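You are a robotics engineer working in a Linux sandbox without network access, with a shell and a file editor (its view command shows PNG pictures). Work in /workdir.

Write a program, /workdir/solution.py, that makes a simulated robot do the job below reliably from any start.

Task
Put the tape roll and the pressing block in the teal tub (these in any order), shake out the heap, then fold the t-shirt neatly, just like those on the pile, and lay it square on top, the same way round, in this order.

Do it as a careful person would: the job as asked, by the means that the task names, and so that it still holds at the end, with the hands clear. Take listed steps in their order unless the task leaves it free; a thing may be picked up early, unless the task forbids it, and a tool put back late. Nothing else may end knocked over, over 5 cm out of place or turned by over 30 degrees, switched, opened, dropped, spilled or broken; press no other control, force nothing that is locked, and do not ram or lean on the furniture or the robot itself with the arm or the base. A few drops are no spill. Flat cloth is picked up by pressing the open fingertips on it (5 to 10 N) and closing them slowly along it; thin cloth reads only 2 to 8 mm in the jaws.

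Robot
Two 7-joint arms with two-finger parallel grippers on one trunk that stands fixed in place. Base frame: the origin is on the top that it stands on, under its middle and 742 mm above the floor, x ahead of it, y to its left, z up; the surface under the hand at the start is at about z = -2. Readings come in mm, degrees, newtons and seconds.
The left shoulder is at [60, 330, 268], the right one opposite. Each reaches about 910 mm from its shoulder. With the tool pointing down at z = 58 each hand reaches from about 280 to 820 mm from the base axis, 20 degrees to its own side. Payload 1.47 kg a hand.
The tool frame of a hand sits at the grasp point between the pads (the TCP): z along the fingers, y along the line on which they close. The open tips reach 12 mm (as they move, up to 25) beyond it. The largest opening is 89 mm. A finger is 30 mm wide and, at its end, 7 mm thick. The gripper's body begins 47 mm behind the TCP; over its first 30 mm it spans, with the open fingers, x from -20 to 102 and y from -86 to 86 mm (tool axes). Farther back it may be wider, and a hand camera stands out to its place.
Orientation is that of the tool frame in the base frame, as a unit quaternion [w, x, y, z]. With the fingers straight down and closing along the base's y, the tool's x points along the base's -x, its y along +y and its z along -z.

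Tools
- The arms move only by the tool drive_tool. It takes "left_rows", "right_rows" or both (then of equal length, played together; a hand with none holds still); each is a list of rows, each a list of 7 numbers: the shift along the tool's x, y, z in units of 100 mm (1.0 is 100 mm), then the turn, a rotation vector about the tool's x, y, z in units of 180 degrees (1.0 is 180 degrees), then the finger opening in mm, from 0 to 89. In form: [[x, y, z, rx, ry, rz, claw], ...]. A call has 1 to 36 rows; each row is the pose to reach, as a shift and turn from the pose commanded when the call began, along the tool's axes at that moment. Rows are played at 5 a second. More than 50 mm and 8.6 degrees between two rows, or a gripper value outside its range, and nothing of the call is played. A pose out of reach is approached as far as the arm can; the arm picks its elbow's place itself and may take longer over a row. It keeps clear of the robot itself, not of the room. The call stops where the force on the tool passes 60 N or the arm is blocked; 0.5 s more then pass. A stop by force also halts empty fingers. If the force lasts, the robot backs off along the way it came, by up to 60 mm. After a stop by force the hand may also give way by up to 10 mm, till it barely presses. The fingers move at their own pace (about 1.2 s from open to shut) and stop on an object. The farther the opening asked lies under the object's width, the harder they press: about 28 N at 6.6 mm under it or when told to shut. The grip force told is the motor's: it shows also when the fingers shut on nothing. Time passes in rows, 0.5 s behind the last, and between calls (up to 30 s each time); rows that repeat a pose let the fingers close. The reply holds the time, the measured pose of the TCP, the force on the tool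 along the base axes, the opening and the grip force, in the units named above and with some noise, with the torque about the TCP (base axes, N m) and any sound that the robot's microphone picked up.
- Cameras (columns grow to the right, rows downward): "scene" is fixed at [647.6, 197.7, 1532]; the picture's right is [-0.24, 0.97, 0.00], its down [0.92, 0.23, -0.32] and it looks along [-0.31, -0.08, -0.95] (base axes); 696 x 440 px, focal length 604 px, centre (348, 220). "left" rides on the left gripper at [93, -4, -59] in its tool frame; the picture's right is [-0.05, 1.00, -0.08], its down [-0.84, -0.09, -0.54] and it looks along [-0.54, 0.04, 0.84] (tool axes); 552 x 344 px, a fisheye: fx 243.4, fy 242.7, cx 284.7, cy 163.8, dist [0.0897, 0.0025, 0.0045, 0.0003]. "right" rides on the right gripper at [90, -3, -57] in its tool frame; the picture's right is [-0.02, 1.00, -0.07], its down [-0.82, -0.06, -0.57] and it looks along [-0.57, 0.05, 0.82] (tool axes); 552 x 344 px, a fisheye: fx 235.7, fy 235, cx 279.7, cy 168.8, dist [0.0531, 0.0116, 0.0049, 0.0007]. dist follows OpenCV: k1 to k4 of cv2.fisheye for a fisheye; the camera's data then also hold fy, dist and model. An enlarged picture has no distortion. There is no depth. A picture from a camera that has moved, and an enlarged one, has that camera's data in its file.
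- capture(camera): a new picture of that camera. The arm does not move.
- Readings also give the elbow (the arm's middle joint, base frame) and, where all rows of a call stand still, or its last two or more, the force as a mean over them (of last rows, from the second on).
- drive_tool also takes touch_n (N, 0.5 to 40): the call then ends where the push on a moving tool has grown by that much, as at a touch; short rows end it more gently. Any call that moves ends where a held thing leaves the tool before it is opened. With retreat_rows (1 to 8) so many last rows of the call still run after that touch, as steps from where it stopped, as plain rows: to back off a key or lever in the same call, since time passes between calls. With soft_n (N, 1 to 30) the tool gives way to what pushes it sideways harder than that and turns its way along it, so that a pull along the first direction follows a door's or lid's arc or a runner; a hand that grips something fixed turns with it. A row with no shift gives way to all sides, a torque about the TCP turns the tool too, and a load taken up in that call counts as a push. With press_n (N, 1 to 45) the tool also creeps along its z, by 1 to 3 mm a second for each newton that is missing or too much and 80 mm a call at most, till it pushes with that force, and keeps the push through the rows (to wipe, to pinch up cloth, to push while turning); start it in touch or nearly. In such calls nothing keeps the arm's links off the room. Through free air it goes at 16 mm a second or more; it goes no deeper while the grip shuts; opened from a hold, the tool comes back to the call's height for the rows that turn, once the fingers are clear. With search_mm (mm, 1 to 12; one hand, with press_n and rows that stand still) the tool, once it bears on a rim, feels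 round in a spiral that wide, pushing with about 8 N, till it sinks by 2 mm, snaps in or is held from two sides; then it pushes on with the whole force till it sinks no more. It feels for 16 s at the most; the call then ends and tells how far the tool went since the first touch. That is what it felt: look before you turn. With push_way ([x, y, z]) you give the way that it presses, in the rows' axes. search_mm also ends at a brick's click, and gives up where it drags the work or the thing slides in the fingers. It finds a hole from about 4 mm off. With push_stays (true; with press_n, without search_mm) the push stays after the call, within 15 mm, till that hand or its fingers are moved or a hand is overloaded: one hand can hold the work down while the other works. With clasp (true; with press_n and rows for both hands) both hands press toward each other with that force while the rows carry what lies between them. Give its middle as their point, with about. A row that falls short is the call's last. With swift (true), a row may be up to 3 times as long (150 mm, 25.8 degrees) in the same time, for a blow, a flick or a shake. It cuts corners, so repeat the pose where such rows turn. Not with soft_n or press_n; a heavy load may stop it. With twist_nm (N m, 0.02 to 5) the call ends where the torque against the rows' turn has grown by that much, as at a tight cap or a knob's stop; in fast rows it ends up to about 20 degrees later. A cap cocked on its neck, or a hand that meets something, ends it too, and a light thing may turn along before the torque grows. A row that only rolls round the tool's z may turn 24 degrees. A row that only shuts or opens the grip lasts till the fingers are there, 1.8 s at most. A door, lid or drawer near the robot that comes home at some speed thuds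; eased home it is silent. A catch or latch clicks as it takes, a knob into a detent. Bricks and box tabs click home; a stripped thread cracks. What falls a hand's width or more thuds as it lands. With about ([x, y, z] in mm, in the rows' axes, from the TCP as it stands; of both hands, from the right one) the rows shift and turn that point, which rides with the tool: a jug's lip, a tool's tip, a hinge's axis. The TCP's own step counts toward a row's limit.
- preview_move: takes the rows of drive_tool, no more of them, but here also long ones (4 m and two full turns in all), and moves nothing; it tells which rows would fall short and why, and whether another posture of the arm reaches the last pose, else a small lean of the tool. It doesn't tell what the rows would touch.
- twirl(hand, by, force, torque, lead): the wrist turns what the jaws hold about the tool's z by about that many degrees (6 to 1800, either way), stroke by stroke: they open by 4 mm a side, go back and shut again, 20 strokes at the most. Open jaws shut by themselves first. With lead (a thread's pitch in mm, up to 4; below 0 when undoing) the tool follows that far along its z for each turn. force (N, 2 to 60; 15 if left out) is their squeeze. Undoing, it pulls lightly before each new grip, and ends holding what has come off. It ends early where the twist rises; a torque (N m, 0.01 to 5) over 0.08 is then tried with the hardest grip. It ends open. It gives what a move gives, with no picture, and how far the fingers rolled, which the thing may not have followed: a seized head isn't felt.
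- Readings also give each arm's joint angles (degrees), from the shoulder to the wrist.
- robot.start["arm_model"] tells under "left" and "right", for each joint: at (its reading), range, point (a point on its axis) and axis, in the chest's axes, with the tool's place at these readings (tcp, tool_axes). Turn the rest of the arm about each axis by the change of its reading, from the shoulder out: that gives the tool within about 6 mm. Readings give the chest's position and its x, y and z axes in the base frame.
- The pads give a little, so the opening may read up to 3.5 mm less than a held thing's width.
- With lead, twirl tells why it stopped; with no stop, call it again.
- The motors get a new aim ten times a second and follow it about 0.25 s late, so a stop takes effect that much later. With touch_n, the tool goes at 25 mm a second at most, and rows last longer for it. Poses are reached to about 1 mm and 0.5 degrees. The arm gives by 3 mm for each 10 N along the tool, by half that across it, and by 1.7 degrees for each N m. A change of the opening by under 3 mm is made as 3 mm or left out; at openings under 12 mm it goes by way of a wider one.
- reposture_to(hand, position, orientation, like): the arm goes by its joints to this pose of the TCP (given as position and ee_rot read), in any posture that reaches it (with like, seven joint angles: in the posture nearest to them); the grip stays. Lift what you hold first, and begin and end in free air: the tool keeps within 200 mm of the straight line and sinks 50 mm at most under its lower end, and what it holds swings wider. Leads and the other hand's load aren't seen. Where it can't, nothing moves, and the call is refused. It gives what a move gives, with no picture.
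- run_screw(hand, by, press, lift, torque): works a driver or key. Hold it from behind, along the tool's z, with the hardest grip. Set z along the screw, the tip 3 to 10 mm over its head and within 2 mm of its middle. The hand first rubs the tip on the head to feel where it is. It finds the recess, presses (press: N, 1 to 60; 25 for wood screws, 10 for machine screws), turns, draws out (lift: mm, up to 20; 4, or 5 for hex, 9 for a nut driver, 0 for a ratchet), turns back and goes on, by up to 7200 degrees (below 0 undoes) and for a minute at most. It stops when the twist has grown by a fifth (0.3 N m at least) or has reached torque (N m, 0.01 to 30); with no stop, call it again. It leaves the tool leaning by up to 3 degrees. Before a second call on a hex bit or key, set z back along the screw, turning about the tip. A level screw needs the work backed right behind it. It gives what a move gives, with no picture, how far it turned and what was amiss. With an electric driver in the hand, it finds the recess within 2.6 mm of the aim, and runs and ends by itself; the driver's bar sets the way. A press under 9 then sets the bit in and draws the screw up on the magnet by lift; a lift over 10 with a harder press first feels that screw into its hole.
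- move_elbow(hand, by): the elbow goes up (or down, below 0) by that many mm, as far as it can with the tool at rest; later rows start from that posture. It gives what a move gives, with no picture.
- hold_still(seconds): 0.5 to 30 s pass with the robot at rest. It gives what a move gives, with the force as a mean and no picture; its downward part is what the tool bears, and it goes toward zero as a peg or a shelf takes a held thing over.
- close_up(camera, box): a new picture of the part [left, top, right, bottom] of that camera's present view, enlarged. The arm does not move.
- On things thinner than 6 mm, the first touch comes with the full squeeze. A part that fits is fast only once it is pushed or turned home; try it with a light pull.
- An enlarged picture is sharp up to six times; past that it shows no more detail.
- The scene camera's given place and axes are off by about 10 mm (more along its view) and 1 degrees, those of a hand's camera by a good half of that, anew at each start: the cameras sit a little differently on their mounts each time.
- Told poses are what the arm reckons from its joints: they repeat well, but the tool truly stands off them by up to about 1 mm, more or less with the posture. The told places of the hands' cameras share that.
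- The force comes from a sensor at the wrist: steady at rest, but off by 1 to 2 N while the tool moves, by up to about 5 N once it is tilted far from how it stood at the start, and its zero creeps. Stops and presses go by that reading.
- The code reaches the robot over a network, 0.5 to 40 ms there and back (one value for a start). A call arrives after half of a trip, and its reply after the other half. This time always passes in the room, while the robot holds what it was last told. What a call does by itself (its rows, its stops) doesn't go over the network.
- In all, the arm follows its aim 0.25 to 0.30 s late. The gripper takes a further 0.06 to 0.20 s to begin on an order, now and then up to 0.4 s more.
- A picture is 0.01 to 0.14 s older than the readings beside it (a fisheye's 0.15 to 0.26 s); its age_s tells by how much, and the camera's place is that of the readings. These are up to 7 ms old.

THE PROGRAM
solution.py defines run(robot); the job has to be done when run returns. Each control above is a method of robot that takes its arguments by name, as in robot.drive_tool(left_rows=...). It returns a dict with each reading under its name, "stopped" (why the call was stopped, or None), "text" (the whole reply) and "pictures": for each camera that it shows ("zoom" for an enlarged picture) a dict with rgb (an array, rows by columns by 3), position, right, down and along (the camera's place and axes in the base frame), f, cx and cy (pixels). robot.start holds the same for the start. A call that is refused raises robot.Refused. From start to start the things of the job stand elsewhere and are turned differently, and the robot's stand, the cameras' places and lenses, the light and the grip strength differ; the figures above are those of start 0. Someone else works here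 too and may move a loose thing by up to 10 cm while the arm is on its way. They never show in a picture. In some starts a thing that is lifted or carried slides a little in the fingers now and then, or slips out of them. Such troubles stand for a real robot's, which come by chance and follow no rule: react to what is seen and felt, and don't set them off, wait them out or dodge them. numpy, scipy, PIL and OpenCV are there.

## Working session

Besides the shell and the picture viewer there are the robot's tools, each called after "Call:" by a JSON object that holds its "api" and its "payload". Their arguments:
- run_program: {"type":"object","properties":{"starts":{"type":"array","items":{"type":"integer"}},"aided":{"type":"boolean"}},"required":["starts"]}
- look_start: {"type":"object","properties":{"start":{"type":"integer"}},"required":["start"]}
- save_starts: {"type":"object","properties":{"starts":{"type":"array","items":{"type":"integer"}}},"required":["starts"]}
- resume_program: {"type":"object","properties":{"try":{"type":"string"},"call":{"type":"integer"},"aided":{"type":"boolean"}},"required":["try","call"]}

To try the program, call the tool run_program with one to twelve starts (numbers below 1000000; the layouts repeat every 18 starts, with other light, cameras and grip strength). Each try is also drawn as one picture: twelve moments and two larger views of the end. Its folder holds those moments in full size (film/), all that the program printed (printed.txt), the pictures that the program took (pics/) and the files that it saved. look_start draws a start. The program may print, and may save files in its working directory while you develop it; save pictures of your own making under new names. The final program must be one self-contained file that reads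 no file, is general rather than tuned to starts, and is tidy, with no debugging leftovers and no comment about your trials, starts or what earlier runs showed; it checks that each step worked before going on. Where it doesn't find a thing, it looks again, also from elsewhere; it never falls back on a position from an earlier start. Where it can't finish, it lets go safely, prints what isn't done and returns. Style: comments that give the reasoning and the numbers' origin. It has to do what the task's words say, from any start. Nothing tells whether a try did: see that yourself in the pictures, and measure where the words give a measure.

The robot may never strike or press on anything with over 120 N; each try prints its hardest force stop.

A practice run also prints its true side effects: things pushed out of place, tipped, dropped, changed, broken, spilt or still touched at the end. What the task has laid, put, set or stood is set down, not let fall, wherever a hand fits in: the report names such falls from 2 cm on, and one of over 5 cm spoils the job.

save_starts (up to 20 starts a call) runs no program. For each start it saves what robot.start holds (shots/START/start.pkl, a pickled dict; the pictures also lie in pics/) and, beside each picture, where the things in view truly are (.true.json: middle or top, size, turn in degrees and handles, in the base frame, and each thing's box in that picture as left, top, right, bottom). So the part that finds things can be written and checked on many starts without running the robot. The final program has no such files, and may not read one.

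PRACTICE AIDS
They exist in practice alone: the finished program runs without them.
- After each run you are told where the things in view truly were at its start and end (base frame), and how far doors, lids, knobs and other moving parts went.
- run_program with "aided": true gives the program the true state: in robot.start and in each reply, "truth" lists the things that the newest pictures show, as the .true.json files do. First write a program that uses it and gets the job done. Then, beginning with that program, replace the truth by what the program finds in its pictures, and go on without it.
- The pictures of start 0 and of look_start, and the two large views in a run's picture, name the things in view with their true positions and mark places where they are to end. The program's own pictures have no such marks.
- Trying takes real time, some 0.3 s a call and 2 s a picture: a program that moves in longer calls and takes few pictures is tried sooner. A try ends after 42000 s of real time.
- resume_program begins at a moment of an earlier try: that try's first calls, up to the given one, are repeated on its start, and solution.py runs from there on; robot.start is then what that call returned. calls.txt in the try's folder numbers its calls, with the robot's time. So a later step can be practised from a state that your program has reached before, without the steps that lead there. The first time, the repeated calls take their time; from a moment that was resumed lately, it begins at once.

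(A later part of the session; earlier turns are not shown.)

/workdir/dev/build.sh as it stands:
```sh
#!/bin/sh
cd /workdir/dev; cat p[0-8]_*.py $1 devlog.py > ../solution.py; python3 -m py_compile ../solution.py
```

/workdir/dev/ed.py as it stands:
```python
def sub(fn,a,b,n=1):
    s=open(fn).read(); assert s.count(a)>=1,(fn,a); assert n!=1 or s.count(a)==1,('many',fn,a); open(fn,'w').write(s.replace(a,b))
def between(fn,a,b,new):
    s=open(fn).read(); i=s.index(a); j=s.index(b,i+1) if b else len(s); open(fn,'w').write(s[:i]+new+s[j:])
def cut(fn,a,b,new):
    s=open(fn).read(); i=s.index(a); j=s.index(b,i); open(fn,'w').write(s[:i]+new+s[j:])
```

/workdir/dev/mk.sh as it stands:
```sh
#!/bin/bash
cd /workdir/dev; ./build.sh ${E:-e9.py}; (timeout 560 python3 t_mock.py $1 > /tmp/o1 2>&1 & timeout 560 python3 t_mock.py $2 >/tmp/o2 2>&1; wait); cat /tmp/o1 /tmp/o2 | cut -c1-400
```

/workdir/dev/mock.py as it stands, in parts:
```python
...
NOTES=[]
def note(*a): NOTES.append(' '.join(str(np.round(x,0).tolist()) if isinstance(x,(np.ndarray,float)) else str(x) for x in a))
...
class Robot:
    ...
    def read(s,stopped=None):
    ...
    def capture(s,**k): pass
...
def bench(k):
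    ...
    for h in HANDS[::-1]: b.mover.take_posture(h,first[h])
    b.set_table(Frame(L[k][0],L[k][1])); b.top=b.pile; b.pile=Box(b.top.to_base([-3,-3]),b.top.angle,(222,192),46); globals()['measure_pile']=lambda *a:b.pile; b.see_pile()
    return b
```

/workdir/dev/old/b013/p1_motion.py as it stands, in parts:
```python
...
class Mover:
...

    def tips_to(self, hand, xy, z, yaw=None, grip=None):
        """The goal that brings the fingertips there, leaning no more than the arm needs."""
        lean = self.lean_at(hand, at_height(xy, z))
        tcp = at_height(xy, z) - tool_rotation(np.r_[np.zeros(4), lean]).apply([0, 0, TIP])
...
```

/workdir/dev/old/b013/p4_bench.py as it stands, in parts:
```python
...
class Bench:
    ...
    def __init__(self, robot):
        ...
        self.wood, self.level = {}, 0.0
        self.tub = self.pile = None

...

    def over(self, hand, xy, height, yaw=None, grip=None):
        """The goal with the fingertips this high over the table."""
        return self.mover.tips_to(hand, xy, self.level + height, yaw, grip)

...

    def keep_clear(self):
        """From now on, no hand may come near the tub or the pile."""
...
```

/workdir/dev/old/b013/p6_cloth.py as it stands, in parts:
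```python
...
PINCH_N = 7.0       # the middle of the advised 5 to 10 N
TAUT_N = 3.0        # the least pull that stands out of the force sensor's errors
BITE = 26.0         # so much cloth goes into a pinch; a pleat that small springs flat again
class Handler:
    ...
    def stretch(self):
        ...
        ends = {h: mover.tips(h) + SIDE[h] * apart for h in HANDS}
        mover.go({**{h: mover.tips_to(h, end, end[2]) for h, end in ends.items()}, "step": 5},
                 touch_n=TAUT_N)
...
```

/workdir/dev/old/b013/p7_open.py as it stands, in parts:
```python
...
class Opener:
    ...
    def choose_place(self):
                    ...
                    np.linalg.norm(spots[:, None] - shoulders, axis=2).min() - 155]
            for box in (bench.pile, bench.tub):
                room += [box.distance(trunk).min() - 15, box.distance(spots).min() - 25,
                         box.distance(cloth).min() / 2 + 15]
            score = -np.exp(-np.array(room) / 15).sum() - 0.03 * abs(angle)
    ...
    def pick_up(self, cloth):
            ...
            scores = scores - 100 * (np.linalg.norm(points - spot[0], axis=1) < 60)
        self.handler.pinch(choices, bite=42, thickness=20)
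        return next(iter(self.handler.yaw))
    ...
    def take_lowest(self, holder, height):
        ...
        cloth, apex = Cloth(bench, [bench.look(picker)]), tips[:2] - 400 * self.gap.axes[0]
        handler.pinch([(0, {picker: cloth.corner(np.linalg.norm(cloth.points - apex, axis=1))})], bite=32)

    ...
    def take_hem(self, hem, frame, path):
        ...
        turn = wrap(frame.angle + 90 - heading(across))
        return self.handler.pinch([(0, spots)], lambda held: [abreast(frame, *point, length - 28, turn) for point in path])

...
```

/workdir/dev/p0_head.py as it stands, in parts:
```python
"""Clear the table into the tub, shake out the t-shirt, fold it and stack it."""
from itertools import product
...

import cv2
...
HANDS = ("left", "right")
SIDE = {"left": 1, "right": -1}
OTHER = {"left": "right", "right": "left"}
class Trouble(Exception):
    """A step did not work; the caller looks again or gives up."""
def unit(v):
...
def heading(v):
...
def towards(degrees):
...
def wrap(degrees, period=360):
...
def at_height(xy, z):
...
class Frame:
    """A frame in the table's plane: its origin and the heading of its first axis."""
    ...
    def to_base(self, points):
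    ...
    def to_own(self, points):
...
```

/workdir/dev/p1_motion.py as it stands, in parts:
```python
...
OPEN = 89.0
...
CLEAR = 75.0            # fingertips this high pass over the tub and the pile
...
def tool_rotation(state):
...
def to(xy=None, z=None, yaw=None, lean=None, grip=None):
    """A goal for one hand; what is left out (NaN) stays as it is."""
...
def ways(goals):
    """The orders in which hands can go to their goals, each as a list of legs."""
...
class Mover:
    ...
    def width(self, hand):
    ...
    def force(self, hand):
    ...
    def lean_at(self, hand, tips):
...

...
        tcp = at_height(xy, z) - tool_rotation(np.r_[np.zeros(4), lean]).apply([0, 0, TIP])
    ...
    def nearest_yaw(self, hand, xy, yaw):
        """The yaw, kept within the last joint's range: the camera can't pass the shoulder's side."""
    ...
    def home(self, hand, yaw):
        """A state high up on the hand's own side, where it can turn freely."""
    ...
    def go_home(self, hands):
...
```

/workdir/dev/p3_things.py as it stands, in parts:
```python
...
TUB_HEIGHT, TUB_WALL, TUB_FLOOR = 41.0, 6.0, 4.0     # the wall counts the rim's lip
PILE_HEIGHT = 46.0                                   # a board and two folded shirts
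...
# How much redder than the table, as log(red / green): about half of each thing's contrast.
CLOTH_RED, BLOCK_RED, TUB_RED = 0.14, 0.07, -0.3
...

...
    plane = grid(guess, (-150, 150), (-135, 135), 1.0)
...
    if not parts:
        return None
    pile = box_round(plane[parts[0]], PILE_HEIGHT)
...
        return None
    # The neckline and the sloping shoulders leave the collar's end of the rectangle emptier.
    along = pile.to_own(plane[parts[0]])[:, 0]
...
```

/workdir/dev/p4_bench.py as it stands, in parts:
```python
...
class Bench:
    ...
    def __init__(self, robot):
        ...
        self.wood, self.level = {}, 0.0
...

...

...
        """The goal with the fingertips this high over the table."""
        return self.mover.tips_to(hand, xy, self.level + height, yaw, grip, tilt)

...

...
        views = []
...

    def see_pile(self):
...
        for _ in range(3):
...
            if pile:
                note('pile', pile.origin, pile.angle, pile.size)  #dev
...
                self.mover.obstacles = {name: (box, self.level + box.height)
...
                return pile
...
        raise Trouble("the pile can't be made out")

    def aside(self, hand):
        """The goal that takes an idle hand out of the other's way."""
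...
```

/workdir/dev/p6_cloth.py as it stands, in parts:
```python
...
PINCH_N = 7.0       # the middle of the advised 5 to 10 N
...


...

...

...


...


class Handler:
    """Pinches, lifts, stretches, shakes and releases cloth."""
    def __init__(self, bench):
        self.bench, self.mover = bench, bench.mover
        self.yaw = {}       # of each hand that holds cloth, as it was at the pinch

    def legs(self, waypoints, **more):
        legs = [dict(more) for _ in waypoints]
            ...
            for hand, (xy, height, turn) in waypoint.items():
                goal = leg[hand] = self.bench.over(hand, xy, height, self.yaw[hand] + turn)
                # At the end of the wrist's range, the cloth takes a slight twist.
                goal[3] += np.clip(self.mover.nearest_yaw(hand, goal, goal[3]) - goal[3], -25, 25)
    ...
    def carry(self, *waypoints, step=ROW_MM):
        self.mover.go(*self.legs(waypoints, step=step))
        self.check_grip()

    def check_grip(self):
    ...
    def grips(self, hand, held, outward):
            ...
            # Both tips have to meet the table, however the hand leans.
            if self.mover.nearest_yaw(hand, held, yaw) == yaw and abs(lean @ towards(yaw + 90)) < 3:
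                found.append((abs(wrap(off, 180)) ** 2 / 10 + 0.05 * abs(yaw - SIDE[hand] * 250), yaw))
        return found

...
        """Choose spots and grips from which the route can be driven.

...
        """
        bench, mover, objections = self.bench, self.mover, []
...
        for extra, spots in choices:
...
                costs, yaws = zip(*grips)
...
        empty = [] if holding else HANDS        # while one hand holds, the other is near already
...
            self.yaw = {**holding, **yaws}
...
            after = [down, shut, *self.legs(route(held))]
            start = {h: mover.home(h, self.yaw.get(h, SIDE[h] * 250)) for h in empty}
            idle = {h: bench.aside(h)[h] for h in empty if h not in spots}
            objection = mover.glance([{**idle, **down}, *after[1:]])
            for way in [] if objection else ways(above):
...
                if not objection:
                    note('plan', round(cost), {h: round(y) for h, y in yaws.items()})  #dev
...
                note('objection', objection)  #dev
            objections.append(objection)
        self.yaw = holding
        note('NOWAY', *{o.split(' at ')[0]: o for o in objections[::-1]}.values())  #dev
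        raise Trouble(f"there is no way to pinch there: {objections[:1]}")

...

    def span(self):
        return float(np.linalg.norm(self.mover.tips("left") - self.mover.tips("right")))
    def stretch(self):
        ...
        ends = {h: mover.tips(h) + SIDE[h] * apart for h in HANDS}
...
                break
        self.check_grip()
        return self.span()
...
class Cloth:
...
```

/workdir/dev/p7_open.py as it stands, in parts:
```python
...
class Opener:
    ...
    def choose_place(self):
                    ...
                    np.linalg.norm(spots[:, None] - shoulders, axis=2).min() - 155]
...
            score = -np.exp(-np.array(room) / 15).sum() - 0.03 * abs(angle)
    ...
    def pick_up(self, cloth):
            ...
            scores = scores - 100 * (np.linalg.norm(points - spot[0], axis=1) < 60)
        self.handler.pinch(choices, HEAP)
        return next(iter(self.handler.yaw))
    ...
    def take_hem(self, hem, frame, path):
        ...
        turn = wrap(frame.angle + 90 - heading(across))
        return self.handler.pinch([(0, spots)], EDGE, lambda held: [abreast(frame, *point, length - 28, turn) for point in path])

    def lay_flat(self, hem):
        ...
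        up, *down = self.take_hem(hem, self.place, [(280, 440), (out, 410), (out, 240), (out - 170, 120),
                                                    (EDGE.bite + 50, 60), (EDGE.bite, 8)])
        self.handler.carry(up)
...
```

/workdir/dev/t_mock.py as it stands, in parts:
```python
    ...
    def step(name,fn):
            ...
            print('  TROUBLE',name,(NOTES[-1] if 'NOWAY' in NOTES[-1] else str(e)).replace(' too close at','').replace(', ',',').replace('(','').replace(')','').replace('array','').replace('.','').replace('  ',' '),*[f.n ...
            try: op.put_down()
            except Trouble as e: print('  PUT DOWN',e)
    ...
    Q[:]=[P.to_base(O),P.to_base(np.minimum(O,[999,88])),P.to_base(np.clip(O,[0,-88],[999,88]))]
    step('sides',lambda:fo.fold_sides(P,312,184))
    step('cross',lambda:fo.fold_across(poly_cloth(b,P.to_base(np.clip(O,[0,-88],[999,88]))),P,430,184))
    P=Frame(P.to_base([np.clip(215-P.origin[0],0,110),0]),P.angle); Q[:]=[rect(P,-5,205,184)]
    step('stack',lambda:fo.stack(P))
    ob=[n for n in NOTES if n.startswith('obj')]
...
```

View /tmp/a.png

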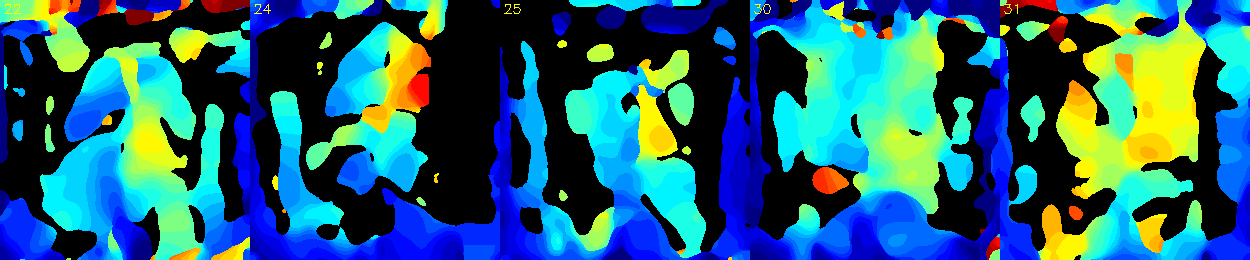

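```bash
cd /workdir/dev; mkdir -p old/b013; cp p*.py old/b013/; grep -c "def relief" p2_view.py; python3 - <<'EOF'
from ed import *
# motion: optional tilt
sub('p1_motion.py','''    def tips_to(self, hand, xy, z, yaw=None, grip=None):
        """The goal that brings the fingertips there, leaning no more than the arm needs."""
        lean = self.lean_at(hand, at_height(xy, z))''','''    def tips_to(self, hand, xy, z, yaw=None, grip=None, tilt=0.0):
        """The goal that brings the fingertips there, leaning by what the arm needs, plus tilt."""
        lean = self.lean_at(hand, at_height(xy, z)) + tilt''')
sub('p4_bench.py','''    def over(self, hand, xy, height, yaw=None, grip=None):''','''    def over(self, hand, xy, height, yaw=None, grip=None, tilt=0.0):''')
sub('p4_bench.py',"self.level + height, yaw, grip)","self.level + height, yaw, grip, tilt)")
# pile
sub('p3_things.py',"PILE_HEIGHT = 46.0                                   # a board and two folded shirts\n","PILE_HEIGHT = 46.0                                   # a board and two folded shirts\nBOARD_RIM = np.array([30.0, 23.0])                   # the most that the board stands out under them\n")
cut('p3_things.py',"def measure_pile(","    # The neckline and the sloping",'''def measure_pile(views, guess, foot):
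    """The pile's shirts, seen from above, with the first axis from their collars to their folds."""
    plane = grid(guess, (-150, 150), (-135, 135), 1.0)
    red = redness(views, plane, foot + PILE_HEIGHT - 10) > CLOTH_RED     # a shirt is widest at half its height
    parts = blobs(opened(closed(red, 2), 2), 20000)
    if not parts:
        return None
    pile = box_round(plane[parts[0]], PILE_HEIGHT)
    if np.abs(pile.size - guess.size).max() > 30:
        return None
''')
cut('p4_bench.py',"    def keep_clear(self):","    def aside(",'''    def look_at_pile(self):
        """Two sharp views from above it; the hand leans so that its camera looks straight down."""
        views = []
        for yaw, ahead in ((260, -40), (260, 70)):
            side = towards(yaw + 180)
            above = self.pile.origin - 55 * side + [ahead, 0]
            self.mover.travel({"left": self.over("left", above, 330, yaw, OPEN, 20 * side), **self.aside("right")})
            views.append(self.look("left", enlarged=True))
        return views

    def see_pile(self):
        """Measure the pile; from then on, no hand may come near it or the tub."""
        for _ in range(3):
            pile = measure_pile(self.look_at_pile(), self.pile, self.level)
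            if pile:
                note('pile', pile.origin, pile.angle, pile.size)  #dev
                self.pile, self.board = pile, Box(pile.origin, pile.angle, pile.size + 2 * BOARD_RIM, 0)
                self.mover.obstacles = {name: (box, self.level + box.height)
                                        for name, box in (("tub", self.tub), ("pile", pile))}
                return pile
            self.pile = self.search(find_pile, "pile")
        raise Trouble("the pile can't be made out")

''')
sub('p4_bench.py',"self.tub = self.pile = None","self.tub = self.pile = self.board = None")
# handler
cut('p6_cloth.py',"    def plan(self, choices","    def span(self):",'''    def plan(self, choices, route, pleat):
        """Choose spots and grips from which the route can be driven.

        Returns where the hands start, their legs to over the cloth, and the spots.
        """
        bench, mover, objections = self.bench, self.mover, []
        holding, options = dict(self.yaw), []
        for extra, spots in choices:
            # An outer finger that stands on the pile's board would drag it along.
            extra += 150 * sum(bench.board.distance(Frame(edge, heading(outward)).to_base([[13, 15], [13, -15]])).min() < 4
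                               for edge, outward in spots.values())
            for grips in product(*(self.grips(h, pleat.held(spots[h]), spots[h][1]) for h in spots)):
                costs, yaws = zip(*grips)
                options.append((extra + sum(costs), spots, dict(zip(spots, yaws))))
        empty = [] if holding else HANDS        # while one hand holds, the other is near already
        for cost, spots, yaws in sorted(options, key=lambda option: option[0])[:600]:
            self.yaw = {**holding, **yaws}
            held = {h: pleat.held(spots[h]) for h in spots}
            above, down = (self.astride(spots, pleat, height) for height in (CLEAR, 5))
            shut = {h: bench.over(h, held[h], pleat.thickness + 5, grip=0) for h in spots}
            after = [down, shut, *self.legs(route(held))]
            start = {h: mover.home(h, self.yaw.get(h, SIDE[h] * 250)) for h in empty}
            idle = {h: bench.aside(h)[h] for h in empty if h not in spots}
            objection = mover.glance([{**idle, **down}, *after[1:]])
            for way in [] if objection else ways(above):
                objection = mover.objection([idle, *way, *after], start, margin=2.0)
                if not objection:
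                    note('plan', round(cost), {h: round(y) for h, y in yaws.items()})  #dev
                    return start, [idle, *way], spots
                note('objection', objection)  #dev
            objections.append(objection)
        self.yaw = holding
        note('NOWAY', *{o.split(' at ')[0]: o for o in objections[::-1]}.values())  #dev
        raise Trouble(f"there is no way to pinch there: {objections[:1]}")

    def astride(self, spots, pleat, height):
        """The leg to over these spots, with the inner fingers where the jaws are to meet."""
        opening = pleat.bite + 10
        return {h: self.bench.over(h, pleat.held(spot) + opening / 2 * along_jaws(self.yaw[h], spot[1]),
                                   pleat.thickness + height, self.yaw[h], opening, -pleat.scoop * spot[1])
                for h, spot in spots.items()}

    def pinch(self, choices, pleat, route=lambda held: []):
        """Pinch at the best of these (cost, {hand: spot}); returns the route's waypoints from there.

        The inner finger stays put, so that it doesn't drag the whole shirt along.
        A hand that gets too little tries again farther in.
        """
        mover, held = self.mover, {}
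        start, legs, spots = self.plan(choices, route, pleat)
        if start:
            mover.go_home(start)
        for hand, state in start.items():
            mover.take_posture(hand, state)
        for _ in range(3):
            mover.go(*legs, self.astride(spots, pleat, 5))
            legs, shut = [{**{h: mover.state[h].copy() for h in spots}, "rows": 4, "ease": True}], {}
            for hand, spot in spots.items():
                state, held[hand] = mover.state[hand], pleat.held(spot)
                half = tool_rotation(state).apply([0, state[6] / 2, 0])
                tcp = state[:3] - half * np.sign(half[:2] @ along_jaws(state[3], spot[1]))
                shut[hand] = to(tcp[:2], tcp[2], grip=0)
            # Until it presses, the hand sinks by a good 3 mm a row.
            mover.drive([{"rows": 2 + pleat.thickness // 3}, {**shut, "rows": 5, "ease": True}], press_n=PINCH_N)
            note('pinch', {h: mover.width(h) for h in spots})  #dev
            spots = {h: spot for h, spot in spots.items() if mover.width(h) < pleat.least}
            if not spots:
                return route(held)
            legs[0] = {key: value for key, value in legs[0].items() if key in spots or key not in HANDS}
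            pleat = pleat._replace(bite=pleat.bite + 8)
        raise Trouble("the pinch missed the cloth")

    def release(self, outward, sweep=0.0):
        """Open toward the cloth's free edge; a sweep that way unrolls the pleat."""
        mover, hands, self.yaw = self.mover, list(self.yaw), {}
        for share, leaning in product((1.0, 0.6, 0.3, 0.0), (True, False)):      # less of it where there is no room
            legs = [{"rows": 3}, {"step": 12}, {"step": 25}]
            for hand in hands:
                state = mover.state[hand]
                shift = share * 12 * along_jaws(state[3], outward)
                legs[0][hand] = to(state[:2] + shift, grip=mover.width(hand) + 12 + 12 * share)
                shift = shift + share * sweep * outward
                legs[1][hand] = to(state[:2] + shift, state[2] + sweep / 8)
                tips = mover.tips(hand) + np.r_[shift, 50]
                legs[2][hand] = mover.tips_to(hand, tips, tips[2]) if leaning else to(z=state[2] + 50)
            if not mover.objection(legs):
                break
        if share < 1: note('plan share', share)  #dev
        mover.go(*legs)

''')
cut('p6_cloth.py',"        mover.go({**{h: mover.tips_to(h, end, end[2])","        self.check_grip()\n        return self.span()",'''        leg = {**{h: mover.tips_to(h, end, end[2]) for h, end in ends.items()}, "step": 5}
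        slack = mover.force("right") - mover.force("left")
        for _ in range(4):      # so light a touch may be the sensor's error; a real pull lasts
            touched = mover.go(leg, touch_n=TAUT_N)
            note('stretch', self.span(), (mover.force("right") - mover.force("left") - slack) @ unit(apart))  #dev
            if not touched or (mover.force("right") - mover.force("left") - slack) @ unit(apart) > TAUT_N:
                break
''')
cut('p6_cloth.py',"TAUT_N = 3.0","class Handler:",'''TAUT_N = 1.5        # pulls the shirt straight, but not out of a weak grip


class Pleat(NamedTuple):
    """How to pinch an edge."""

    bite: float         # so much cloth goes into the jaws
    thickness: int      # how high the cloth may stand there
    least: float = 1.0  # the opening that shows that all its layers are caught
    scoop: float = 0.0  # a lean, in degrees, that gets the outer finger down to the table

    def held(self, spot):
        return spot[0] - self.bite * spot[1]


EDGE = Pleat(26, 4)     # a pleat that small springs flat again
TAIL = Pleat(32, 6)
HEAP = Pleat(42, 21)


''')
sub('p0_head.py',"from itertools import product\n","from itertools import product\nfrom typing import NamedTuple\n")
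sub('p7_open.py',"pinch(choices, bite=42, thickness=20)","pinch(choices, HEAP)")
sub('p7_open.py',", bite=32)",", TAIL)",2)
sub('p7_open.py',"self.handler.pinch([(0, spots)], lambda","self.handler.pinch([(0, spots)], EDGE, lambda")
s=open('p7_open.py').read().replace('BITE','EDGE.bite'); open('p7_open.py','w').write(s)
sub('p7_open.py',"            for box in (bench.pile, bench.tub):\n                room += [box.distance(trunk).min() - 15, box.distance(spots).min() - 25,\n                         box.distance(cloth).min() / 2 + 15]",
"            for box, air in ((bench.board, 0), (bench.tub, 15)):\n                room += [box.distance(trunk).min() - air, box.distance(spots).min() - air - 10,\n                         box.distance(cloth).min() / 2 + 10]")
EOF
cat > p8_fold.py <<'EOF'
# ---------------------------------------------------------------- folding and stacking

# A fold's path as (way across, height), in radii: flatter than a half circle, so it doesn't pull.
ARC = ((0.6, 0.45), (0.0, 0.8), (-0.6, 0.5), (-1.0, 0.0))
SHOULDER = Pleat(40, 8, 2.5)    # deep enough to catch the turned-in side too


class Folder:
    """Folds the sides onto the back and the collar onto the hem, and stacks the packet."""

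    def __init__(self, bench, handler):
        self.bench, self.mover, self.handler = bench, bench.mover, handler

    def fold_side(self, cloth, frame, sign, line, height):
        """Turn over what lies beyond the line on one side, by the hem corner and the sleeve."""
        outward, own = sign * frame.axes[1], frame.to_own(cloth.points) * [1, sign]
        corner = frame.to_base([22, np.median(cloth.extent(frame, 1, sign, [14, 22, 30]))])
        sleeve, choices = own[own[:, 0] > 240], []
        # If the tub or the pile is too near the cloth's edge, a pinch farther in does as well.
        for inward, low, hand in product((0, 12, 24, 36, 48, 60), (0, 15), HANDS):
            reach = sleeve[:, 1].max() - 3 - inward
            middle = np.median(sleeve[np.abs(sleeve[:, 1] - reach + EDGE.bite / 2) < 5, 0])
            choices.append((inward + 4 * low, {hand: (corner - low * outward, outward),
                                               OTHER[hand]: (frame.to_base([middle, sign * reach]), outward)}))

        def route(held):
            waypoints = [{} for _ in ARC]
            for hand, (along, out) in zip(held, frame.to_own(list(held.values())) * [1, sign]):
                for waypoint, (across, up) in zip(waypoints, ARC):
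                    waypoint[hand] = (frame.to_base([along, sign * (line + across * (out - line))]),
                                      height + up * (out - line), 0)
            return waypoints

        self.handler.carry(*self.handler.pinch(choices, EDGE, route), step=25)
        self.handler.release(-outward, VAR['side_sweep'])

    def fold_sides(self, frame, width, wanted):
        """Returns the strip: its cloth, frame, length and width."""
        bench = self.bench
        self.fold_side(Cloth(bench, bench.overview()), frame, 1, wanted / 2, 13)
        cloth = Cloth(bench, bench.overview())
        frame, _ = cloth.squared(frame, cloth.side(frame, -1, 50, 200) + [width / 2, 0, 0])
        first = cloth.side(frame, 1, 30, 360)
        note('STAGE first', wanted / 2, first * [1, 400, 1])  #dev
        # Half of the first fold's error is made up, which keeps the collar near the middle too.
        error = first[0] + first[1] * LENGTH / 2 - wanted / 2
        self.fold_side(cloth, frame, -1, wanted / 2 - np.clip(error / 2, -4, 8), 17)
        cloth = Cloth(bench, bench.overview(), 8)
        left, right = (cloth.side(frame, sign, 30, 360) for sign in (1, -1))
        frame, length = cloth.squared(frame, (left + right) / 2)
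        widths = (left - right)[0] + (left - right)[1] * np.array([0, length])
        note('STAGE strip', left * [1, 400, 1], right * [1, 400, 1], length, widths)  #dev
        return cloth, frame, length, widths.mean()

    def fold_across(self, cloth, frame, length, width):
        """Take the shoulders over to the hem; returns the packet's frame."""
        apart = width / 2 - 17
        ends = cloth.extent(frame, 0, 1, [apart, -apart])
        spots = {h: (frame.to_base([end, SIDE[h] * apart]), frame.axes[0]) for h, end in zip(HANDS, ends)}
        line = (ends.mean() - VAR['overlap']) / 2
        # First the strip is drawn away from the robot, where two hands have room side by side.
        ahead = Frame(frame.to_base([np.clip(225 - frame.origin[0], 0, 120), 0]), frame.angle)

        def route(held):
            radii = {h: frame.to_own(xy)[0] - line for h, xy in held.items()}
            return [{h: (ahead.to_base([line + across * radii[h], SIDE[h] * apart]), 20 + up * radii[h], 0)
                     for h in HANDS} for across, up in ((0.98, 0.1), *ARC)]

        self.handler.carry(*self.handler.pinch([(0, spots)], SHOULDER, route), step=25)
        self.handler.release(-frame.axes[0], VAR['cross_sweep'])
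        return ahead

    def stack(self, frame):
        """Lift the packet by its open end, which pins all layers, and lay it on the pile fold first."""
        bench, pile = self.bench, self.bench.see_pile()
        cloth = Cloth(bench, bench.overview(), 15)
        left, right = (cloth.side(frame, sign, 30, 150) for sign in (1, -1))
        frame, length = cloth.squared(frame, (left + right) / 2)
        apart = (left - right) @ [1, 40, 0] / 2 - 22
        note('STAGE packet', frame.origin, frame.angle, left * [1, 200, 1], right * [1, 200, 1], length)  #dev
        ends = cloth.extent(frame, 0, -1, [apart, -apart])
        spots = {h: (frame.to_base([end, SIDE[h] * apart]), -frame.axes[0]) for h, end in zip(HANDS, ends)}
        goal, turn = Frame(pile.to_base([-length / 2, 0]), pile.angle), wrap(pile.angle - frame.angle)

        def route(held):
            own = {h: frame.to_own(xy) for h, xy in held.items()}
            hanging = length - np.mean([along for along, _ in own.values()])
            lift = [{h: (frame.to_base(own[h] + [hanging * ahead, 0]), height, 0) for h in HANDS}
                    for ahead, height in ((0.25, 0.6 * hanging), (0.8, hanging + PILE_HEIGHT + 45))]
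            return lift + [{h: (goal.to_base(own[h] + [(hanging + VAR['beyond']) * ahead, 0]),
                                PILE_HEIGHT + 14 + hanging * up, turn) for h in HANDS}
                           for ahead, up in ((1, 1.2), (1, 1), (0.62, 0.8), (0.3, 0.5), (0.1, 0.2), (0, 0))]

        way = self.handler.pinch([(0, spots)], Pleat(VAR['packet_bite'], 18, 4, VAR['scoop']), route)
        self.handler.carry(*way[:3], step=25)
        bench.robot.capture(camera='scene'); bench.look('left'); bench.look('right')  #dev
        self.handler.carry(*way[3:], step=20)
        self.handler.release(-goal.axes[0], VAR['packet_sweep'])
        note('STAGE stacked')  #dev
        bench.look_at_pile()

    def fold_and_stack(self, frame, width):
        self.stack(self.fold_across(*self.fold_sides(frame, width, self.bench.pile.size[1] - 6)))


EOF
cat > e9.py <<'EOF'
import random
LIMIT=7200
VAR=dict(side_sweep=36,overlap=5,cross_sweep=30,packet_bite=42,scoop=15,packet_sweep=30,beyond=10)
def run(robot):
    rnd=random.Random(str(robot.start['right_position'])+'a'); VAR.update({k:rnd.choice(v) for k,v in dict(side_sweep=[28,42],overlap=[0,10],cross_sweep=[26,40],packet_bite=[40,50],scoop=[0,9,16],packet_sweep=[15,35],beyond=[0,20]).items()})
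    note('var',VAR)
    b=Bench(robot); b.get_ready(); Stower(b).stow_both(); b.see_pile()
    hd=Handler(b); op=Opener(b,hd)
    Folder(b,hd).fold_and_stack(*op.open_out())
EOF
python3 - <<'EOF'
from ed import *
sub('mock.py',"b.keep_clear()","globals()['measure_pile']=lambda *a:b.pile; b.see_pile()")
sub('t_mock.py',"; mock.measure_pile=lambda *a:b.top","")
sub('t_mock.py',"P,430,176,206)","P,430,184)"); sub('t_mock.py',"fo.stack(P,0)","fo.stack(P)"); sub('t_mock.py',"215-P.origin[0],0,110","215-P.origin[0],0,110"); sub('t_mock.py',"rect(P,-5,195,180)","rect(P,-5,205,184)"); sub('t_mock.py',"P,312,176","P,312,184")
EOF
./mk.sh "0 1 2 3 4 5 6 7 8" "9 10 11 12 13 14 15 16 17" | cut -c1-300
```

```text
1
0 cpu 5 t 230 cloth 128 [110.   0.] -12.0 18 3{-209} 1{273} 1{-265} 2{268,-272} 8{258,-102} 7{178,-182} 31{-192,168} 19{168,-192} 2{258,-282} 41{258,-262} share1.0
  TROUBLE stack NOWAY arms [[235, 59, 43,254],[ 197, -77, 43,-106]] a wrist can't turn that far the right arm can't reach [ 196 -86  43 -266] the right arm can't reach [ 196 -81  78 -276] pinch plan
1 cpu 27 t 208 cloth 114 [150.  10.] -16.0 330 1{209} 1{-279} 1{266} 2{272,-268} share1.0 7{253,-107} 7{182,-178} share1.0 7{164,-196} 55{164,-196} 2{254,-286}
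2 cpu 5 t 225 cloth 123 [110. -20.] 4.0 30 2{191} 1{-272} 1{279} 2{273,-267} 58{264,-106} 7{183,-177} share1.0 31{-176,184} 43{184,-176} 2{274,-266} 41{254,-266}
3 cpu 5 t 228 cloth 126 [130. -10.] -16.0 18 3{168} 1{-278} 1{261} 2{267,-273} 7{254,-106} 7{177,-183} 55{164,-196} 43{164,-196} 2{254,-286} 41{254,-266} share1.0
4 cpu 5 t 232 cloth 128 [130. -10.] -16.0 18 0{-190} 1{276} 1{-265} 2{266,-274} 7{254,-106} 7{176,-184} 7{164,-196} 31{164,-196} 2{254,-286} 41{254,-266} share1.0 elbowleft
  TROUBLE stack NOWAY arms [[235, 27, 43,254],[ 196,-108, 43,-106]] a wrist can't turn that far the left arm can't reach [234 14 113 284] the left arm can't reach [234 18 78 274] the left arm can't reach [234 23 43 264] pinch plan
5 cpu 31 t 203 cloth 109 [110. -10.] -16.0 420 0{-207} 1{272} 2{-293} 2{266,-274} 7{254,-106} 7{176,-184} 67{164,-196} 55{165,-195} 2{254,-286}
6 cpu 5 t 227 cloth 124 [170. -10.] -12.0 18 1{210} 1{-277} 1{275} 2{266,-274} 8{258,-102} 7{176,-184} 31{168,-192} 43{168,-192} 2{258,-282} 41{258,-262}
7 cpu 5 t 230 cloth 128 [120. -20.] -8.0 12 0{231} 1{-275} 1{262} 2{269,-271} 18{262,-108} 7{179,-181} 91{172,-188} 31{172,-188} 2{262,-278} 21{252,-268} share1.0
8 cpu 5 t 231 cloth 129 [150. -10.] -8.0 27 2{-152} 2{281} 0{-260} 2{274,-266} 18{262,-108} 7{184,-176} 43{172,-188} 52{172,-198} 2{262,-278} 50{252,-258}
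9 cpu 6 t 224 cloth 121 [120.   0.] 0.0 36 1{-170} 2{280} 2{-284} 2{274,-266} 184{100,-130} 7{184,-176} 55{-180,180} 40{180,-190} 2{270,-270} 21{260,-260} share1.0
  TROUBLE sides NOWAY tub [[ 111,-190, 30, 172],[ 393,-313, 30,-188]] a wrist can't turn that far fold_side pinch plan
10 cpu 6 t 216 cloth 122 [110. -40.] -8.0 12 0{230} 1{-277} 1{272} 2{264,-276} share0.0 18{262,-108} 7{174,-186} share0.0 127{172,-188} 2{262,-278} 21{252,-268} share1.0
11 cpu 5 t 222 cloth 120 [110. -10.] -16.0 18 0{-252} 1{273} 2{-292} 2{264,-276} 7{254,-106} 7{174,-186} 55{164,-196} 52{165,-205} 2{254,-286} 41{254,-266}
12 cpu 5 t 226 cloth 124 [130. -10.] 0.0 12 2{191} 1{-274} 1{280} 2{273,-267} 19{270,-100} 7{183,-177} 43{-180,180} 31{180,-180} 2{270,-270} 21{260,-260} share1.0
13 cpu 6 t 226 cloth 122 [150. -10.] 0.0 39 1{-229} 1{278} 1{-274} 2{276,-264} 19{270,-100} 7{186,-174} 19{180,-180} 7{179,-181} 2{270,-270} 89{70,-250} share1.0
14 cpu 5 t 228 cloth 127 [110. -10.] -4.0 12 3{169} 1{-277} 1{275} 2{268,-272} 18{266,-104} 7{178,-182} 55{-184,176} 43{176,-184} 2{266,-274} 21{256,-264} share1.0
15 cpu 8 t 229 cloth 121 [140. -10.] 8.0 57 -1{-270} 2{292} 1{-271} 2{276,-264} 19{268,-82} 7{186,-174} elbowright elbowleft 31{-172,188} 43{188,-172} 2{278,-262} 100{68,-262} share1.0 elbowleft
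16 cpu 5 t 232 cloth 130 [110. -10.] 0.0 12 1{-170} 1{279} 1{-262} 2{274,-266} 19{270,-100} 7{184,-176} 43{-180,180} 42{180,-170} 2{270,-270} 21{260,-260} share1.0
17 cpu 5 t 224 cloth 122 [150.   0.] -12.0 18 -1{-211} 1{279} 1{-273} 2{270,-270} 8{258,-102} 7{180,-180} 31{168,-192} 16{168,-202} 2{258,-282} 41{258,-262}
```

```bash
cd /workdir/dev; python3 - <<'EOF'
from ed import *
sub('p6_cloth.py',"as it was at the pinch\n","as it was at the pinch\n        self.splay = 0      # hands that hold close together lean apart by so many degrees\n")
sub('p6_cloth.py',"""                goal = leg[hand] = self.bench.over(hand, xy, height, self.yaw[hand] + turn)
""","""                tilt = self.splay * unit(waypoint.get(OTHER[hand], [xy])[0] - xy)
                goal = leg[hand] = self.bench.over(hand, xy, height, self.yaw[hand] + turn, tilt=tilt)
""")
sub('p6_cloth.py',"def plan(self, choices, route, pleat):","def plan(self, choices, route, pleat, splays):")
sub('p6_cloth.py',"options.append((extra + sum(costs), spots, dict(zip(spots, yaws))))","options += [(extra + sum(costs) + splay, spots, dict(zip(spots, yaws)), splay) for splay in splays]")
sub('p6_cloth.py',"for cost, spots, yaws in sorted(","for cost, spots, yaws, self.splay in sorted(")
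sub('p6_cloth.py',"route=lambda held: []):","route=lambda held: [], splays=(0,)):")
sub('p6_cloth.py',"self.plan(choices, route, pleat)","self.plan(choices, route, pleat, splays)")
cut('p6_cloth.py',"        opening = pleat.bite + 10\n","    def pinch(",'''        opening, lines = pleat.bite + 10, {h: along_jaws(self.yaw[h], spots[h][1]) for h in spots}
        return {h: self.bench.over(h, pleat.held(spots[h]) + opening / 2 * line, pleat.thickness + height,
                                   self.yaw[h], opening, -pleat.scoop * line) for h, line in lines.items()}

''')
sub('p6_cloth.py',"note('plan share', share)","note('plan share', int(share * 10))")
sub('p8_fold.py',"np.clip(225 - frame.origin[0], 0, 120)","np.clip(250 - frame.origin[0], 0, 140)")
sub('p8_fold.py',"(0, 12, 24, 36, 48, 60)","range(0, 90, 12)")
cut('p8_fold.py',"    def stack(self","        goal, turn =",'''    def see_packet(self, frame):
        """Returns the packet: its cloth, frame, length and width."""
        cloth = Cloth(self.bench, self.bench.overview(), 15)
        box = box_round(cloth.points, 0)
        frame = Frame(box.origin, frame.angle + wrap(box.angle - frame.angle, 90))
        left, right = (cloth.side(frame, sign, -70, 70) for sign in (1, -1))
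        frame, length = cloth.squared(frame, (left + right) / 2)
        note('STAGE packet', frame.origin, frame.angle, left * [1, 200, 1], right * [1, 200, 1], length)  #dev
        return cloth, frame, length, (left - right)[0]

    def turn_packet(self, frame, length, turn):
        """Swivel the packet on the table under one hand's spread fingertips; returns its frame."""
        bench, middle = self.bench, frame.to_base([length / 2, 0])
        yaw = -130 - turn / 2 + wrap(frame.angle + 130 + turn / 2, 90)
        self.mover.travel({"right": bench.over("right", middle, 110, yaw, OPEN), **bench.aside("left")})
        self.mover.go({"right": bench.over("right", middle, 8)})
        self.mover.go({"rows": 5}, {"right": to(yaw=yaw + turn)}, press_n=3)
        self.mover.go({"right": bench.over("right", middle, CLEAR)})
        return Frame(middle, frame.angle + turn)

    def stack(self, frame):
        """Lift the packet by its open end, which pins all layers, and lay it on the pile fold first."""
        bench, pile = self.bench, self.bench.see_pile()
        cloth, frame, length, width = self.see_packet(frame)
        if abs(wrap(pile.angle - frame.angle)) > 48:        # more than two wrists side by side can do
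            cloth, frame, length, width = self.see_packet(self.turn_packet(frame, length, wrap(pile.angle - frame.angle)))
        apart = width / 2 - 22
        corners = [(frame.to_base([end, across]), -frame.axes[0])
                   for across in (apart, -apart) for end in cloth.extent(frame, 0, -1, [across])]
        choices = [(0, dict(zip(HANDS, pair))) for pair in (corners, corners[::-1])
                   if (pair[0][0] - pair[1][0])[1] > -1.3 * apart]
''')
sub('p8_fold.py',"pinch([(0, spots)], Pleat(VAR['packet_bite'], 18, 4, VAR['scoop']), route)","pinch(choices, Pleat(VAR['packet_bite'], 18, 4, VAR['scoop']), route, (0, 10, 20))")
sub('t_mock.py',"np.clip(215-P.origin[0],0,110),0]),P.angle); Q[:]=[rect(P,-5,205,184)]","np.clip(240-P.origin[0],0,130),0]),P.angle); b.pile=Box(b.pile.origin,float(os.environ.get('H',b.pile.angle)),b.pile.size,46); Q[:]=[rect(P,-5,205,184),rect(Frame(P.to_base([100,0]),b.pile.angle),-105,105,184)]")
EOF
ONLY=sides,cross,stack ./mk.sh "0 1 2 3 4 6 7 8" "5 9 10 11 12 13 14 15 16 17" | cut -c1-300
```

```text
0 cpu 4 t 90 cloth 30 [110.   0.] -12.0 48 31{-192,168} 19{168,-192} 2{258,-282} 41{258,-262} share6
  TROUBLE stack NOWAY arms [[ 244,-124, 43, 169],[ 384,-150, 43,-191]] a wrist can't turn that far the right arm can't reach [ 234 -120  78 -31] the right arm can't reach [ 229 -116  78 -221] the right arm can't reach [ 234 -120  78 -211] the right arm can't reach [ 229 -116  78 -41] the right arm c
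1 cpu 12 t 82 cloth 18 [150.  10.] -16.0 300 7{164,-196} 55{164,-196} 2{254,-286}
2 cpu 4 t 90 cloth 30 [110. -20.] 4.0 69 31{-176,184} 43{184,-176} 2{274,-266} 41{254,-266}
3 cpu 4 t 89 cloth 29 [130. -10.] -16.0 48 55{164,-196} 43{164,-196} 2{254,-286} 41{254,-266} share6
4 cpu 4 t 92 cloth 30 [130. -10.] -16.0 48 7{164,-196} 31{164,-196} 2{254,-286} 41{254,-266} share6 elbowleft
6 cpu 4 t 90 cloth 30 [170. -10.] -12.0 48 31{168,-192} 43{168,-192} 2{258,-282} 41{258,-262}
7 cpu 3 t 90 cloth 30 [120. -20.] -8.0 15 91{172,-188} 31{172,-188} 2{262,-278} 21{252,-268} share6
8 cpu 3 t 90 cloth 30 [150. -10.] -8.0 6 43{172,-188} 52{172,-198} 2{262,-278} 12{262,-268}
5 cpu 11 t 101 cloth 28 [110. -10.] -16.0 264 67{164,-196} 55{165,-195} 2{254,-286} 68{187,-143}
9 cpu 3 t 90 cloth 29 [120.   0.] 0.0 15 55{-180,180} 40{180,-190} 2{270,-270} 21{260,-260} share6
  TROUBLE sides NOWAY tub [[ 111,-190, 30, 172],[ 393,-313, 30,-188]] a wrist can't turn that far arms [[ 111,-190, 100, 172],[ 395,-241, 100,-188]] fold_side pinch plan
10 cpu 8 t 75 cloth 23 [110. -40.] -8.0 165 127{172,-188} 2{262,-278} 21{252,-268} share6
11 cpu 4 t 89 cloth 29 [110. -10.] -16.0 48 55{164,-196} 52{165,-205} 2{254,-286} 41{254,-266}
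12 cpu 3 t 90 cloth 30 [130. -10.] 0.0 18 43{-180,180} 31{180,-180} 2{270,-270} 21{260,-260} share6
13 cpu 7 t 93 cloth 30 [150. -10.] 0.0 117 19{180,-180} 7{179,-181} 2{270,-270} 59{70,-260} share6
14 cpu 3 t 89 cloth 29 [110. -10.] -4.0 15 55{-184,176} 43{176,-184} 2{266,-274} 21{256,-264} share6
15 cpu 10 t 94 cloth 29 [140. -10.] 8.0 183 31{-172,188} 43{188,-172} 2{278,-262} 99{78,-242} share6 elbowleft
16 cpu 3 t 90 cloth 29 [110. -10.] 0.0 15 43{-180,180} 42{180,-170} 2{270,-270} 21{260,-260} share6
17 cpu 4 t 90 cloth 30 [150.   0.] -12.0 48 31{168,-192} 16{168,-202} 2{258,-282} 41{258,-262}
```

```bash
cd /workdir/dev; python3 - <<'EOF'
from ed import *
sub('p6_cloth.py',"            objections.append(objection)\n","            objections.append(objection)\n            if len(objections) < 25: note('option', round(cost), [round(y) for y in yaws.values()], self.splay, objection)  #dev\n")
sub('p6_cloth.py',"                note('objection', objection)  #dev\n","")
sub('t_mock.py',"            try: op.put_down()","            if os.environ.get('OPT'): print(*[n.replace('array','').replace('.','').replace(' ','') for n in NOTES if n.startswith('option')][-24:],sep='\\n')\n            try: op.put_down()")
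EOF
./build.sh e9.py; OPT=1 ONLY=stack python3 t_mock.py 1 | cut -c1-120 | head -14;  OPT=1 ONLY=sides python3 t_mock.py 10 | cut -c1-120 | tail -6
```

```text
  TROUBLE stack NOWAY arms [[ 244,-124, 43, 169],[ 384,-150, 43,-191]] a wrist can't turn that far the right arm can't r
option7[169,-191]0armstoocloseat[([244,-124,43,169]),([384,-150,43,-191])]
option7[169,-191]0armstoocloseat[([384,-150,43,169]),([244,-124,43,-191])]
option16[-11,-191]0awristcan'tturnthatfar
option16[169,-11]0armstoocloseat[([244,-124,43,169]),([384,-150,43,-11])]
option16[-11,-191]0armstoocloseat[([384,-150,43,-11]),([244,-124,43,-191])]
option16[169,-11]0armstoocloseat[([390,-118,44,169]),([251,-92,44,-11])]
option16[169,-201]0armstoocloseat[([244,-124,43,169]),([379,-148,43,-201])]
option16[179,-191]0armstoocloseat[([250,-124,43,179]),([384,-150,43,-191])]
option16[169,-201]0armstoocloseat[([384,-150,43,169]),([239,-122,43,-201])]
option16[179,-191]0armstoocloseat[([390,-118,44,179]),([251,-92,44,-191])]
option17[169,-191]10armstoocloseat[([244,-124,43,169]),([384,-150,43,-191])]
option17[169,-191]10armstoocloseat[([384,-150,43,169]),([244,-124,43,-191])]
option18[159,-191]0armstoocloseat[([239,-122,43,159]),([384,-150,43,-191])]
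option28[182,-188]0tubtoocloseat[([114,-190,30,182]),([388,-301,30,-188])]
option30[162,-188]0tubtoocloseat[([108,-189,30,162]),([388,-301,30,-188])]
option30[172,-178]0tubtoocloseat[([111,-190,30,172]),([391,-301,30,-178])]
option31[172,-188]0tubtoocloseat[([111,-190,30,172]),([385,-288,30,-188])]
option34[-8,-18]0tubtoocloseat[([111,-190,30,-8]),([390,-313,30,-18])]
10 cpu 6 t 27 cloth 4 [110. -40.] -8.0 0 127{172,-188}
```

```bash
cd /workdir/dev; python3 - <<'EOF'
from ed import *
cut('p6_cloth.py',"        for cost, spots, yaws, self.splay in sorted(","        self.yaw = holding\n",'''        for cost, spots, yaws, self.splay in sorted(options, key=lambda option: option[0]):
            self.yaw = {**holding, **yaws}
            held = {h: pleat.held(spots[h]) for h in spots}
            down = self.astride(spots, pleat, 5)
            idle = {h: bench.aside(h)[h] for h in empty if h not in spots}
            if mover.glance([{**idle, **down}]):
                continue
            shut = {h: bench.over(h, held[h], pleat.thickness + 5, grip=0) for h in spots}
            after = [down, shut, *self.legs(route(held))]
            if mover.glance([{**idle, **down}, *after[1:]]):
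                continue
            start = {h: mover.home(h, self.yaw.get(h, SIDE[h] * 250)) for h in empty}
            for way in ways(self.astride(spots, pleat, CLEAR)):
                objections.append(mover.objection([idle, *way, *after], start, margin=2.0))
                if not objections[-1]:
                    note('plan', round(cost), {h: round(y) for h, y in yaws.items()}, self.splay or '')  #dev
                    return start, [idle, *way], spots
            if len(objections) < 40: note('option', round(cost), [round(y) for y in yaws.values()], self.splay, objections[-1])  #dev
            if len(objections) > 400:
                break
''')
sub('p6_cloth.py',"            if self.mover.nearest_yaw(hand, held, yaw) == yaw and abs(lean @ towards(yaw + 90)) < 3:\n                found.append((abs(wrap(off, 180)) ** 2 / 10 + 0.05 * abs(yaw - SIDE[hand] * 250), yaw))\n        return found","            if self.mover.nearest_yaw(hand, held, yaw) == yaw and abs(lean @ towards(yaw + 90)) < 3:\n                found.append((abs(wrap(off, 180)) ** 2 / 10 + 0.05 * abs(yaw - SIDE[hand] * 250), yaw))\n        return sorted(found)[:18]")
EOF
ONLY=sides,stack OPT=1 ./mk.sh "1 13" "5 10" | cut -c1-200; for H in 120 180 -120; do H=$H ONLY=stack python3 t_mock.py 0 12 | cut -c1-200; done
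```

```text
  TROUBLE stack NOWAY arms [[ 390,-118, 44, 169],[251,-92, 44,-11]] the right arm can't reach [ 229 -116  78 -41] the right arm can't reach [ 229 -116  78 -221] the right arm can't reach [ 239 -122  4
option16[169,-11]0armstoocloseat[([390,-118,44,169]),([251,-92,44,-11])]
option26[169,-21]0therightarmcan'treach[239-12243-21]
option26[179,-11]0armstoocloseat[([390,-118,44,179]),([251,-92,44,-11])]
option26[169,-11]10armstoocloseat[([390,-118,44,169]),([251,-92,44,-11])]
option26[169,-1]0armstoocloseat[([384,-150,113,169]),([250,-124,113,-1])]
option26[159,-11]0armstoocloseat[([379,-148,113,159]),([244,-124,113,-11])]
option35[179,-21]0therightarmcan'treach[239-12243-21]
option36[169,-21]10therightarmcan'treach[239-12243-21]
option36[179,-11]10armstoocloseat[([390,-118,44,179]),([251,-92,44,-11])]
option36[169,-11]20armstoocloseat[([390,-118,44,169]),([251,-92,44,-11])]
option36[179,-1]0armstoocloseat[([390,-134,44,179]),([250,-108,44,-1])]
option36[159,-21]0therightarmcan'treach[239-12243-21]
option36[169,-1]10armstoocloseat[([384,-150,113,169]),([250,-124,113,-1])]
1 cpu 14 t 65 cloth 10 [150.  10.] -16.0 0 7{164,-196} 55{164,-196}
13 cpu 7 t 76 cloth 23 [150. -10.] 0.0 0 19{180,-180} 7{179,-181} 59{70,-260} share6
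5 cpu 10 t 83 cloth 20 [110. -10.] -16.0 0 67{164,-196} 55{165,-195} 68{187,-143}10
10 cpu 7 t 70 cloth 20 [110. -40.] -8.0 0 127{172,-188} 118{192,-188} 21{252,-268} share6
0 cpu 3 t 53 cloth 12 [110.   0.] -12.0 0 66{220,-170}10
12 cpu 5 t 53 cloth 12 [130. -10.] 0.0 0 95{230,-170}10
0 cpu 1 t 53 cloth 12 [110.   0.] -12.0 0 2{270,-270}
12 cpu 1 t 54 cloth 12 [130. -10.] 0.0 0 2{270,-270}
0 cpu 6 t 52 cloth 11 [110.   0.] -12.0 0 95{170,-230}10 share6
  TROUBLE stack NOWAY arms [[445, 94,166,150],[368, -3,166,-30]] back wall [[274,336,191,170],[ 398, 259, 191,-220]] side wall [[229,129,283,170],[ 362, 51, 282,-220]] the left arm can't reach [291 59
12 cpu 12 t 32 cloth 0 [130. -10.] 0.0 0 
```

```bash
cd /workdir/dev; sed -i 's/if len(objections) < 40: note/if len(objections) < 400: note/' p6_cloth.py; sed -i 's/\[-24:\]/[:]/' t_mock.py; ./build.sh e9.py;  OPT=1 ONLY=stack python3 t_mock.py 1 | grep -E '^option[0-9]+\[(-?[0-9]{1,2},|2|19)' | cut -c1-120 | head -12
```

```text
option55[9,-191]0armstoocloseat[([276,-89,129,9]),([384,-150,113,-191])]
option64[9,-201]0armstoocloseat[([276,-89,129,9]),([379,-148,113,-201])]
option65[9,-191]10armstoocloseat[([276,-89,129,9]),([384,-150,113,-191])]
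option66[9,-181]0armstoocloseat[([276,-89,129,9]),([390,-151,113,-181])]
option74[9,-21]0therightarmcan'treach[239-12243-21]
option74[9,-201]10armstoocloseat[([276,-89,129,9]),([379,-148,113,-201])]
option75[9,-191]20armstoocloseat[([276,-89,129,9]),([384,-150,113,-191])]
option76[9,-181]10armstoocloseat[([276,-89,129,9]),([390,-151,113,-181])]
option84[9,-21]10therightarmcan'treach[239-12243-21]
option84[9,-201]20armstoocloseat[([276,-89,129,9]),([379,-148,113,-201])]
option86[9,-181]20armstoocloseat[([276,-89,129,9]),([390,-151,113,-181])]
option94[9,-21]20therightarmcan'treach[239-12243-21]
```

```bash
cd /workdir/dev; sed -i 's/self.splay, objections\[-1\])  #dev/self.splay, objections[-3:-1])  #dev/' p6_cloth.py; ./build.sh e9.py;  OPT=1 ONLY=stack python3 t_mock.py 1 | grep -E '^option[0-9]+\[(-?[0-9]{1,2},|2|19)' | cut -c1-160 | grep -v reach| head -8
```

```text
option55[9,-191]0['armstoocloseat[([276,-89,129,9]),([390,-154,129,-191])]','armstoocloseat[([256,-124,113,9]),([411,-170,184,-191])]']
option64[9,-201]0['armstoocloseat[([276,-89,129,9]),([385,-153,129,-201])]','armstoocloseat[([256,-124,113,9]),([408,-169,184,-201])]']
option65[9,-191]10['armstoocloseat[([276,-89,129,9]),([390,-154,129,-191])]','armstoocloseat[([256,-124,113,9]),([411,-170,184,-191])]']
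option66[9,-181]0['armstoocloseat[([276,-89,129,9]),([395,-155,129,-181])]','armstoocloseat[([256,-124,113,9]),([414,-170,184,-181])]']
option74[9,-21]0['armstoocloseat[([409,-37,160,9]),([305,-145,160,-21])]','armstoocloseat[([405,-75,144,9]),([438,-190,254,-21])]']
option74[9,-201]10['armstoocloseat[([276,-89,129,9]),([385,-153,129,-201])]','armstoocloseat[([256,-124,113,9]),([408,-169,184,-201])]']
option75[9,-191]20['armstoocloseat[([276,-89,129,9]),([390,-154,129,-191])]','armstoocloseat[([256,-124,113,9]),([411,-170,184,-191])]']
option76[9,-181]10['armstoocloseat[([276,-89,129,9]),([395,-155,129,-181])]','armstoocloseat[([256,-124,113,9]),([414,-170,184,-181])]']
```

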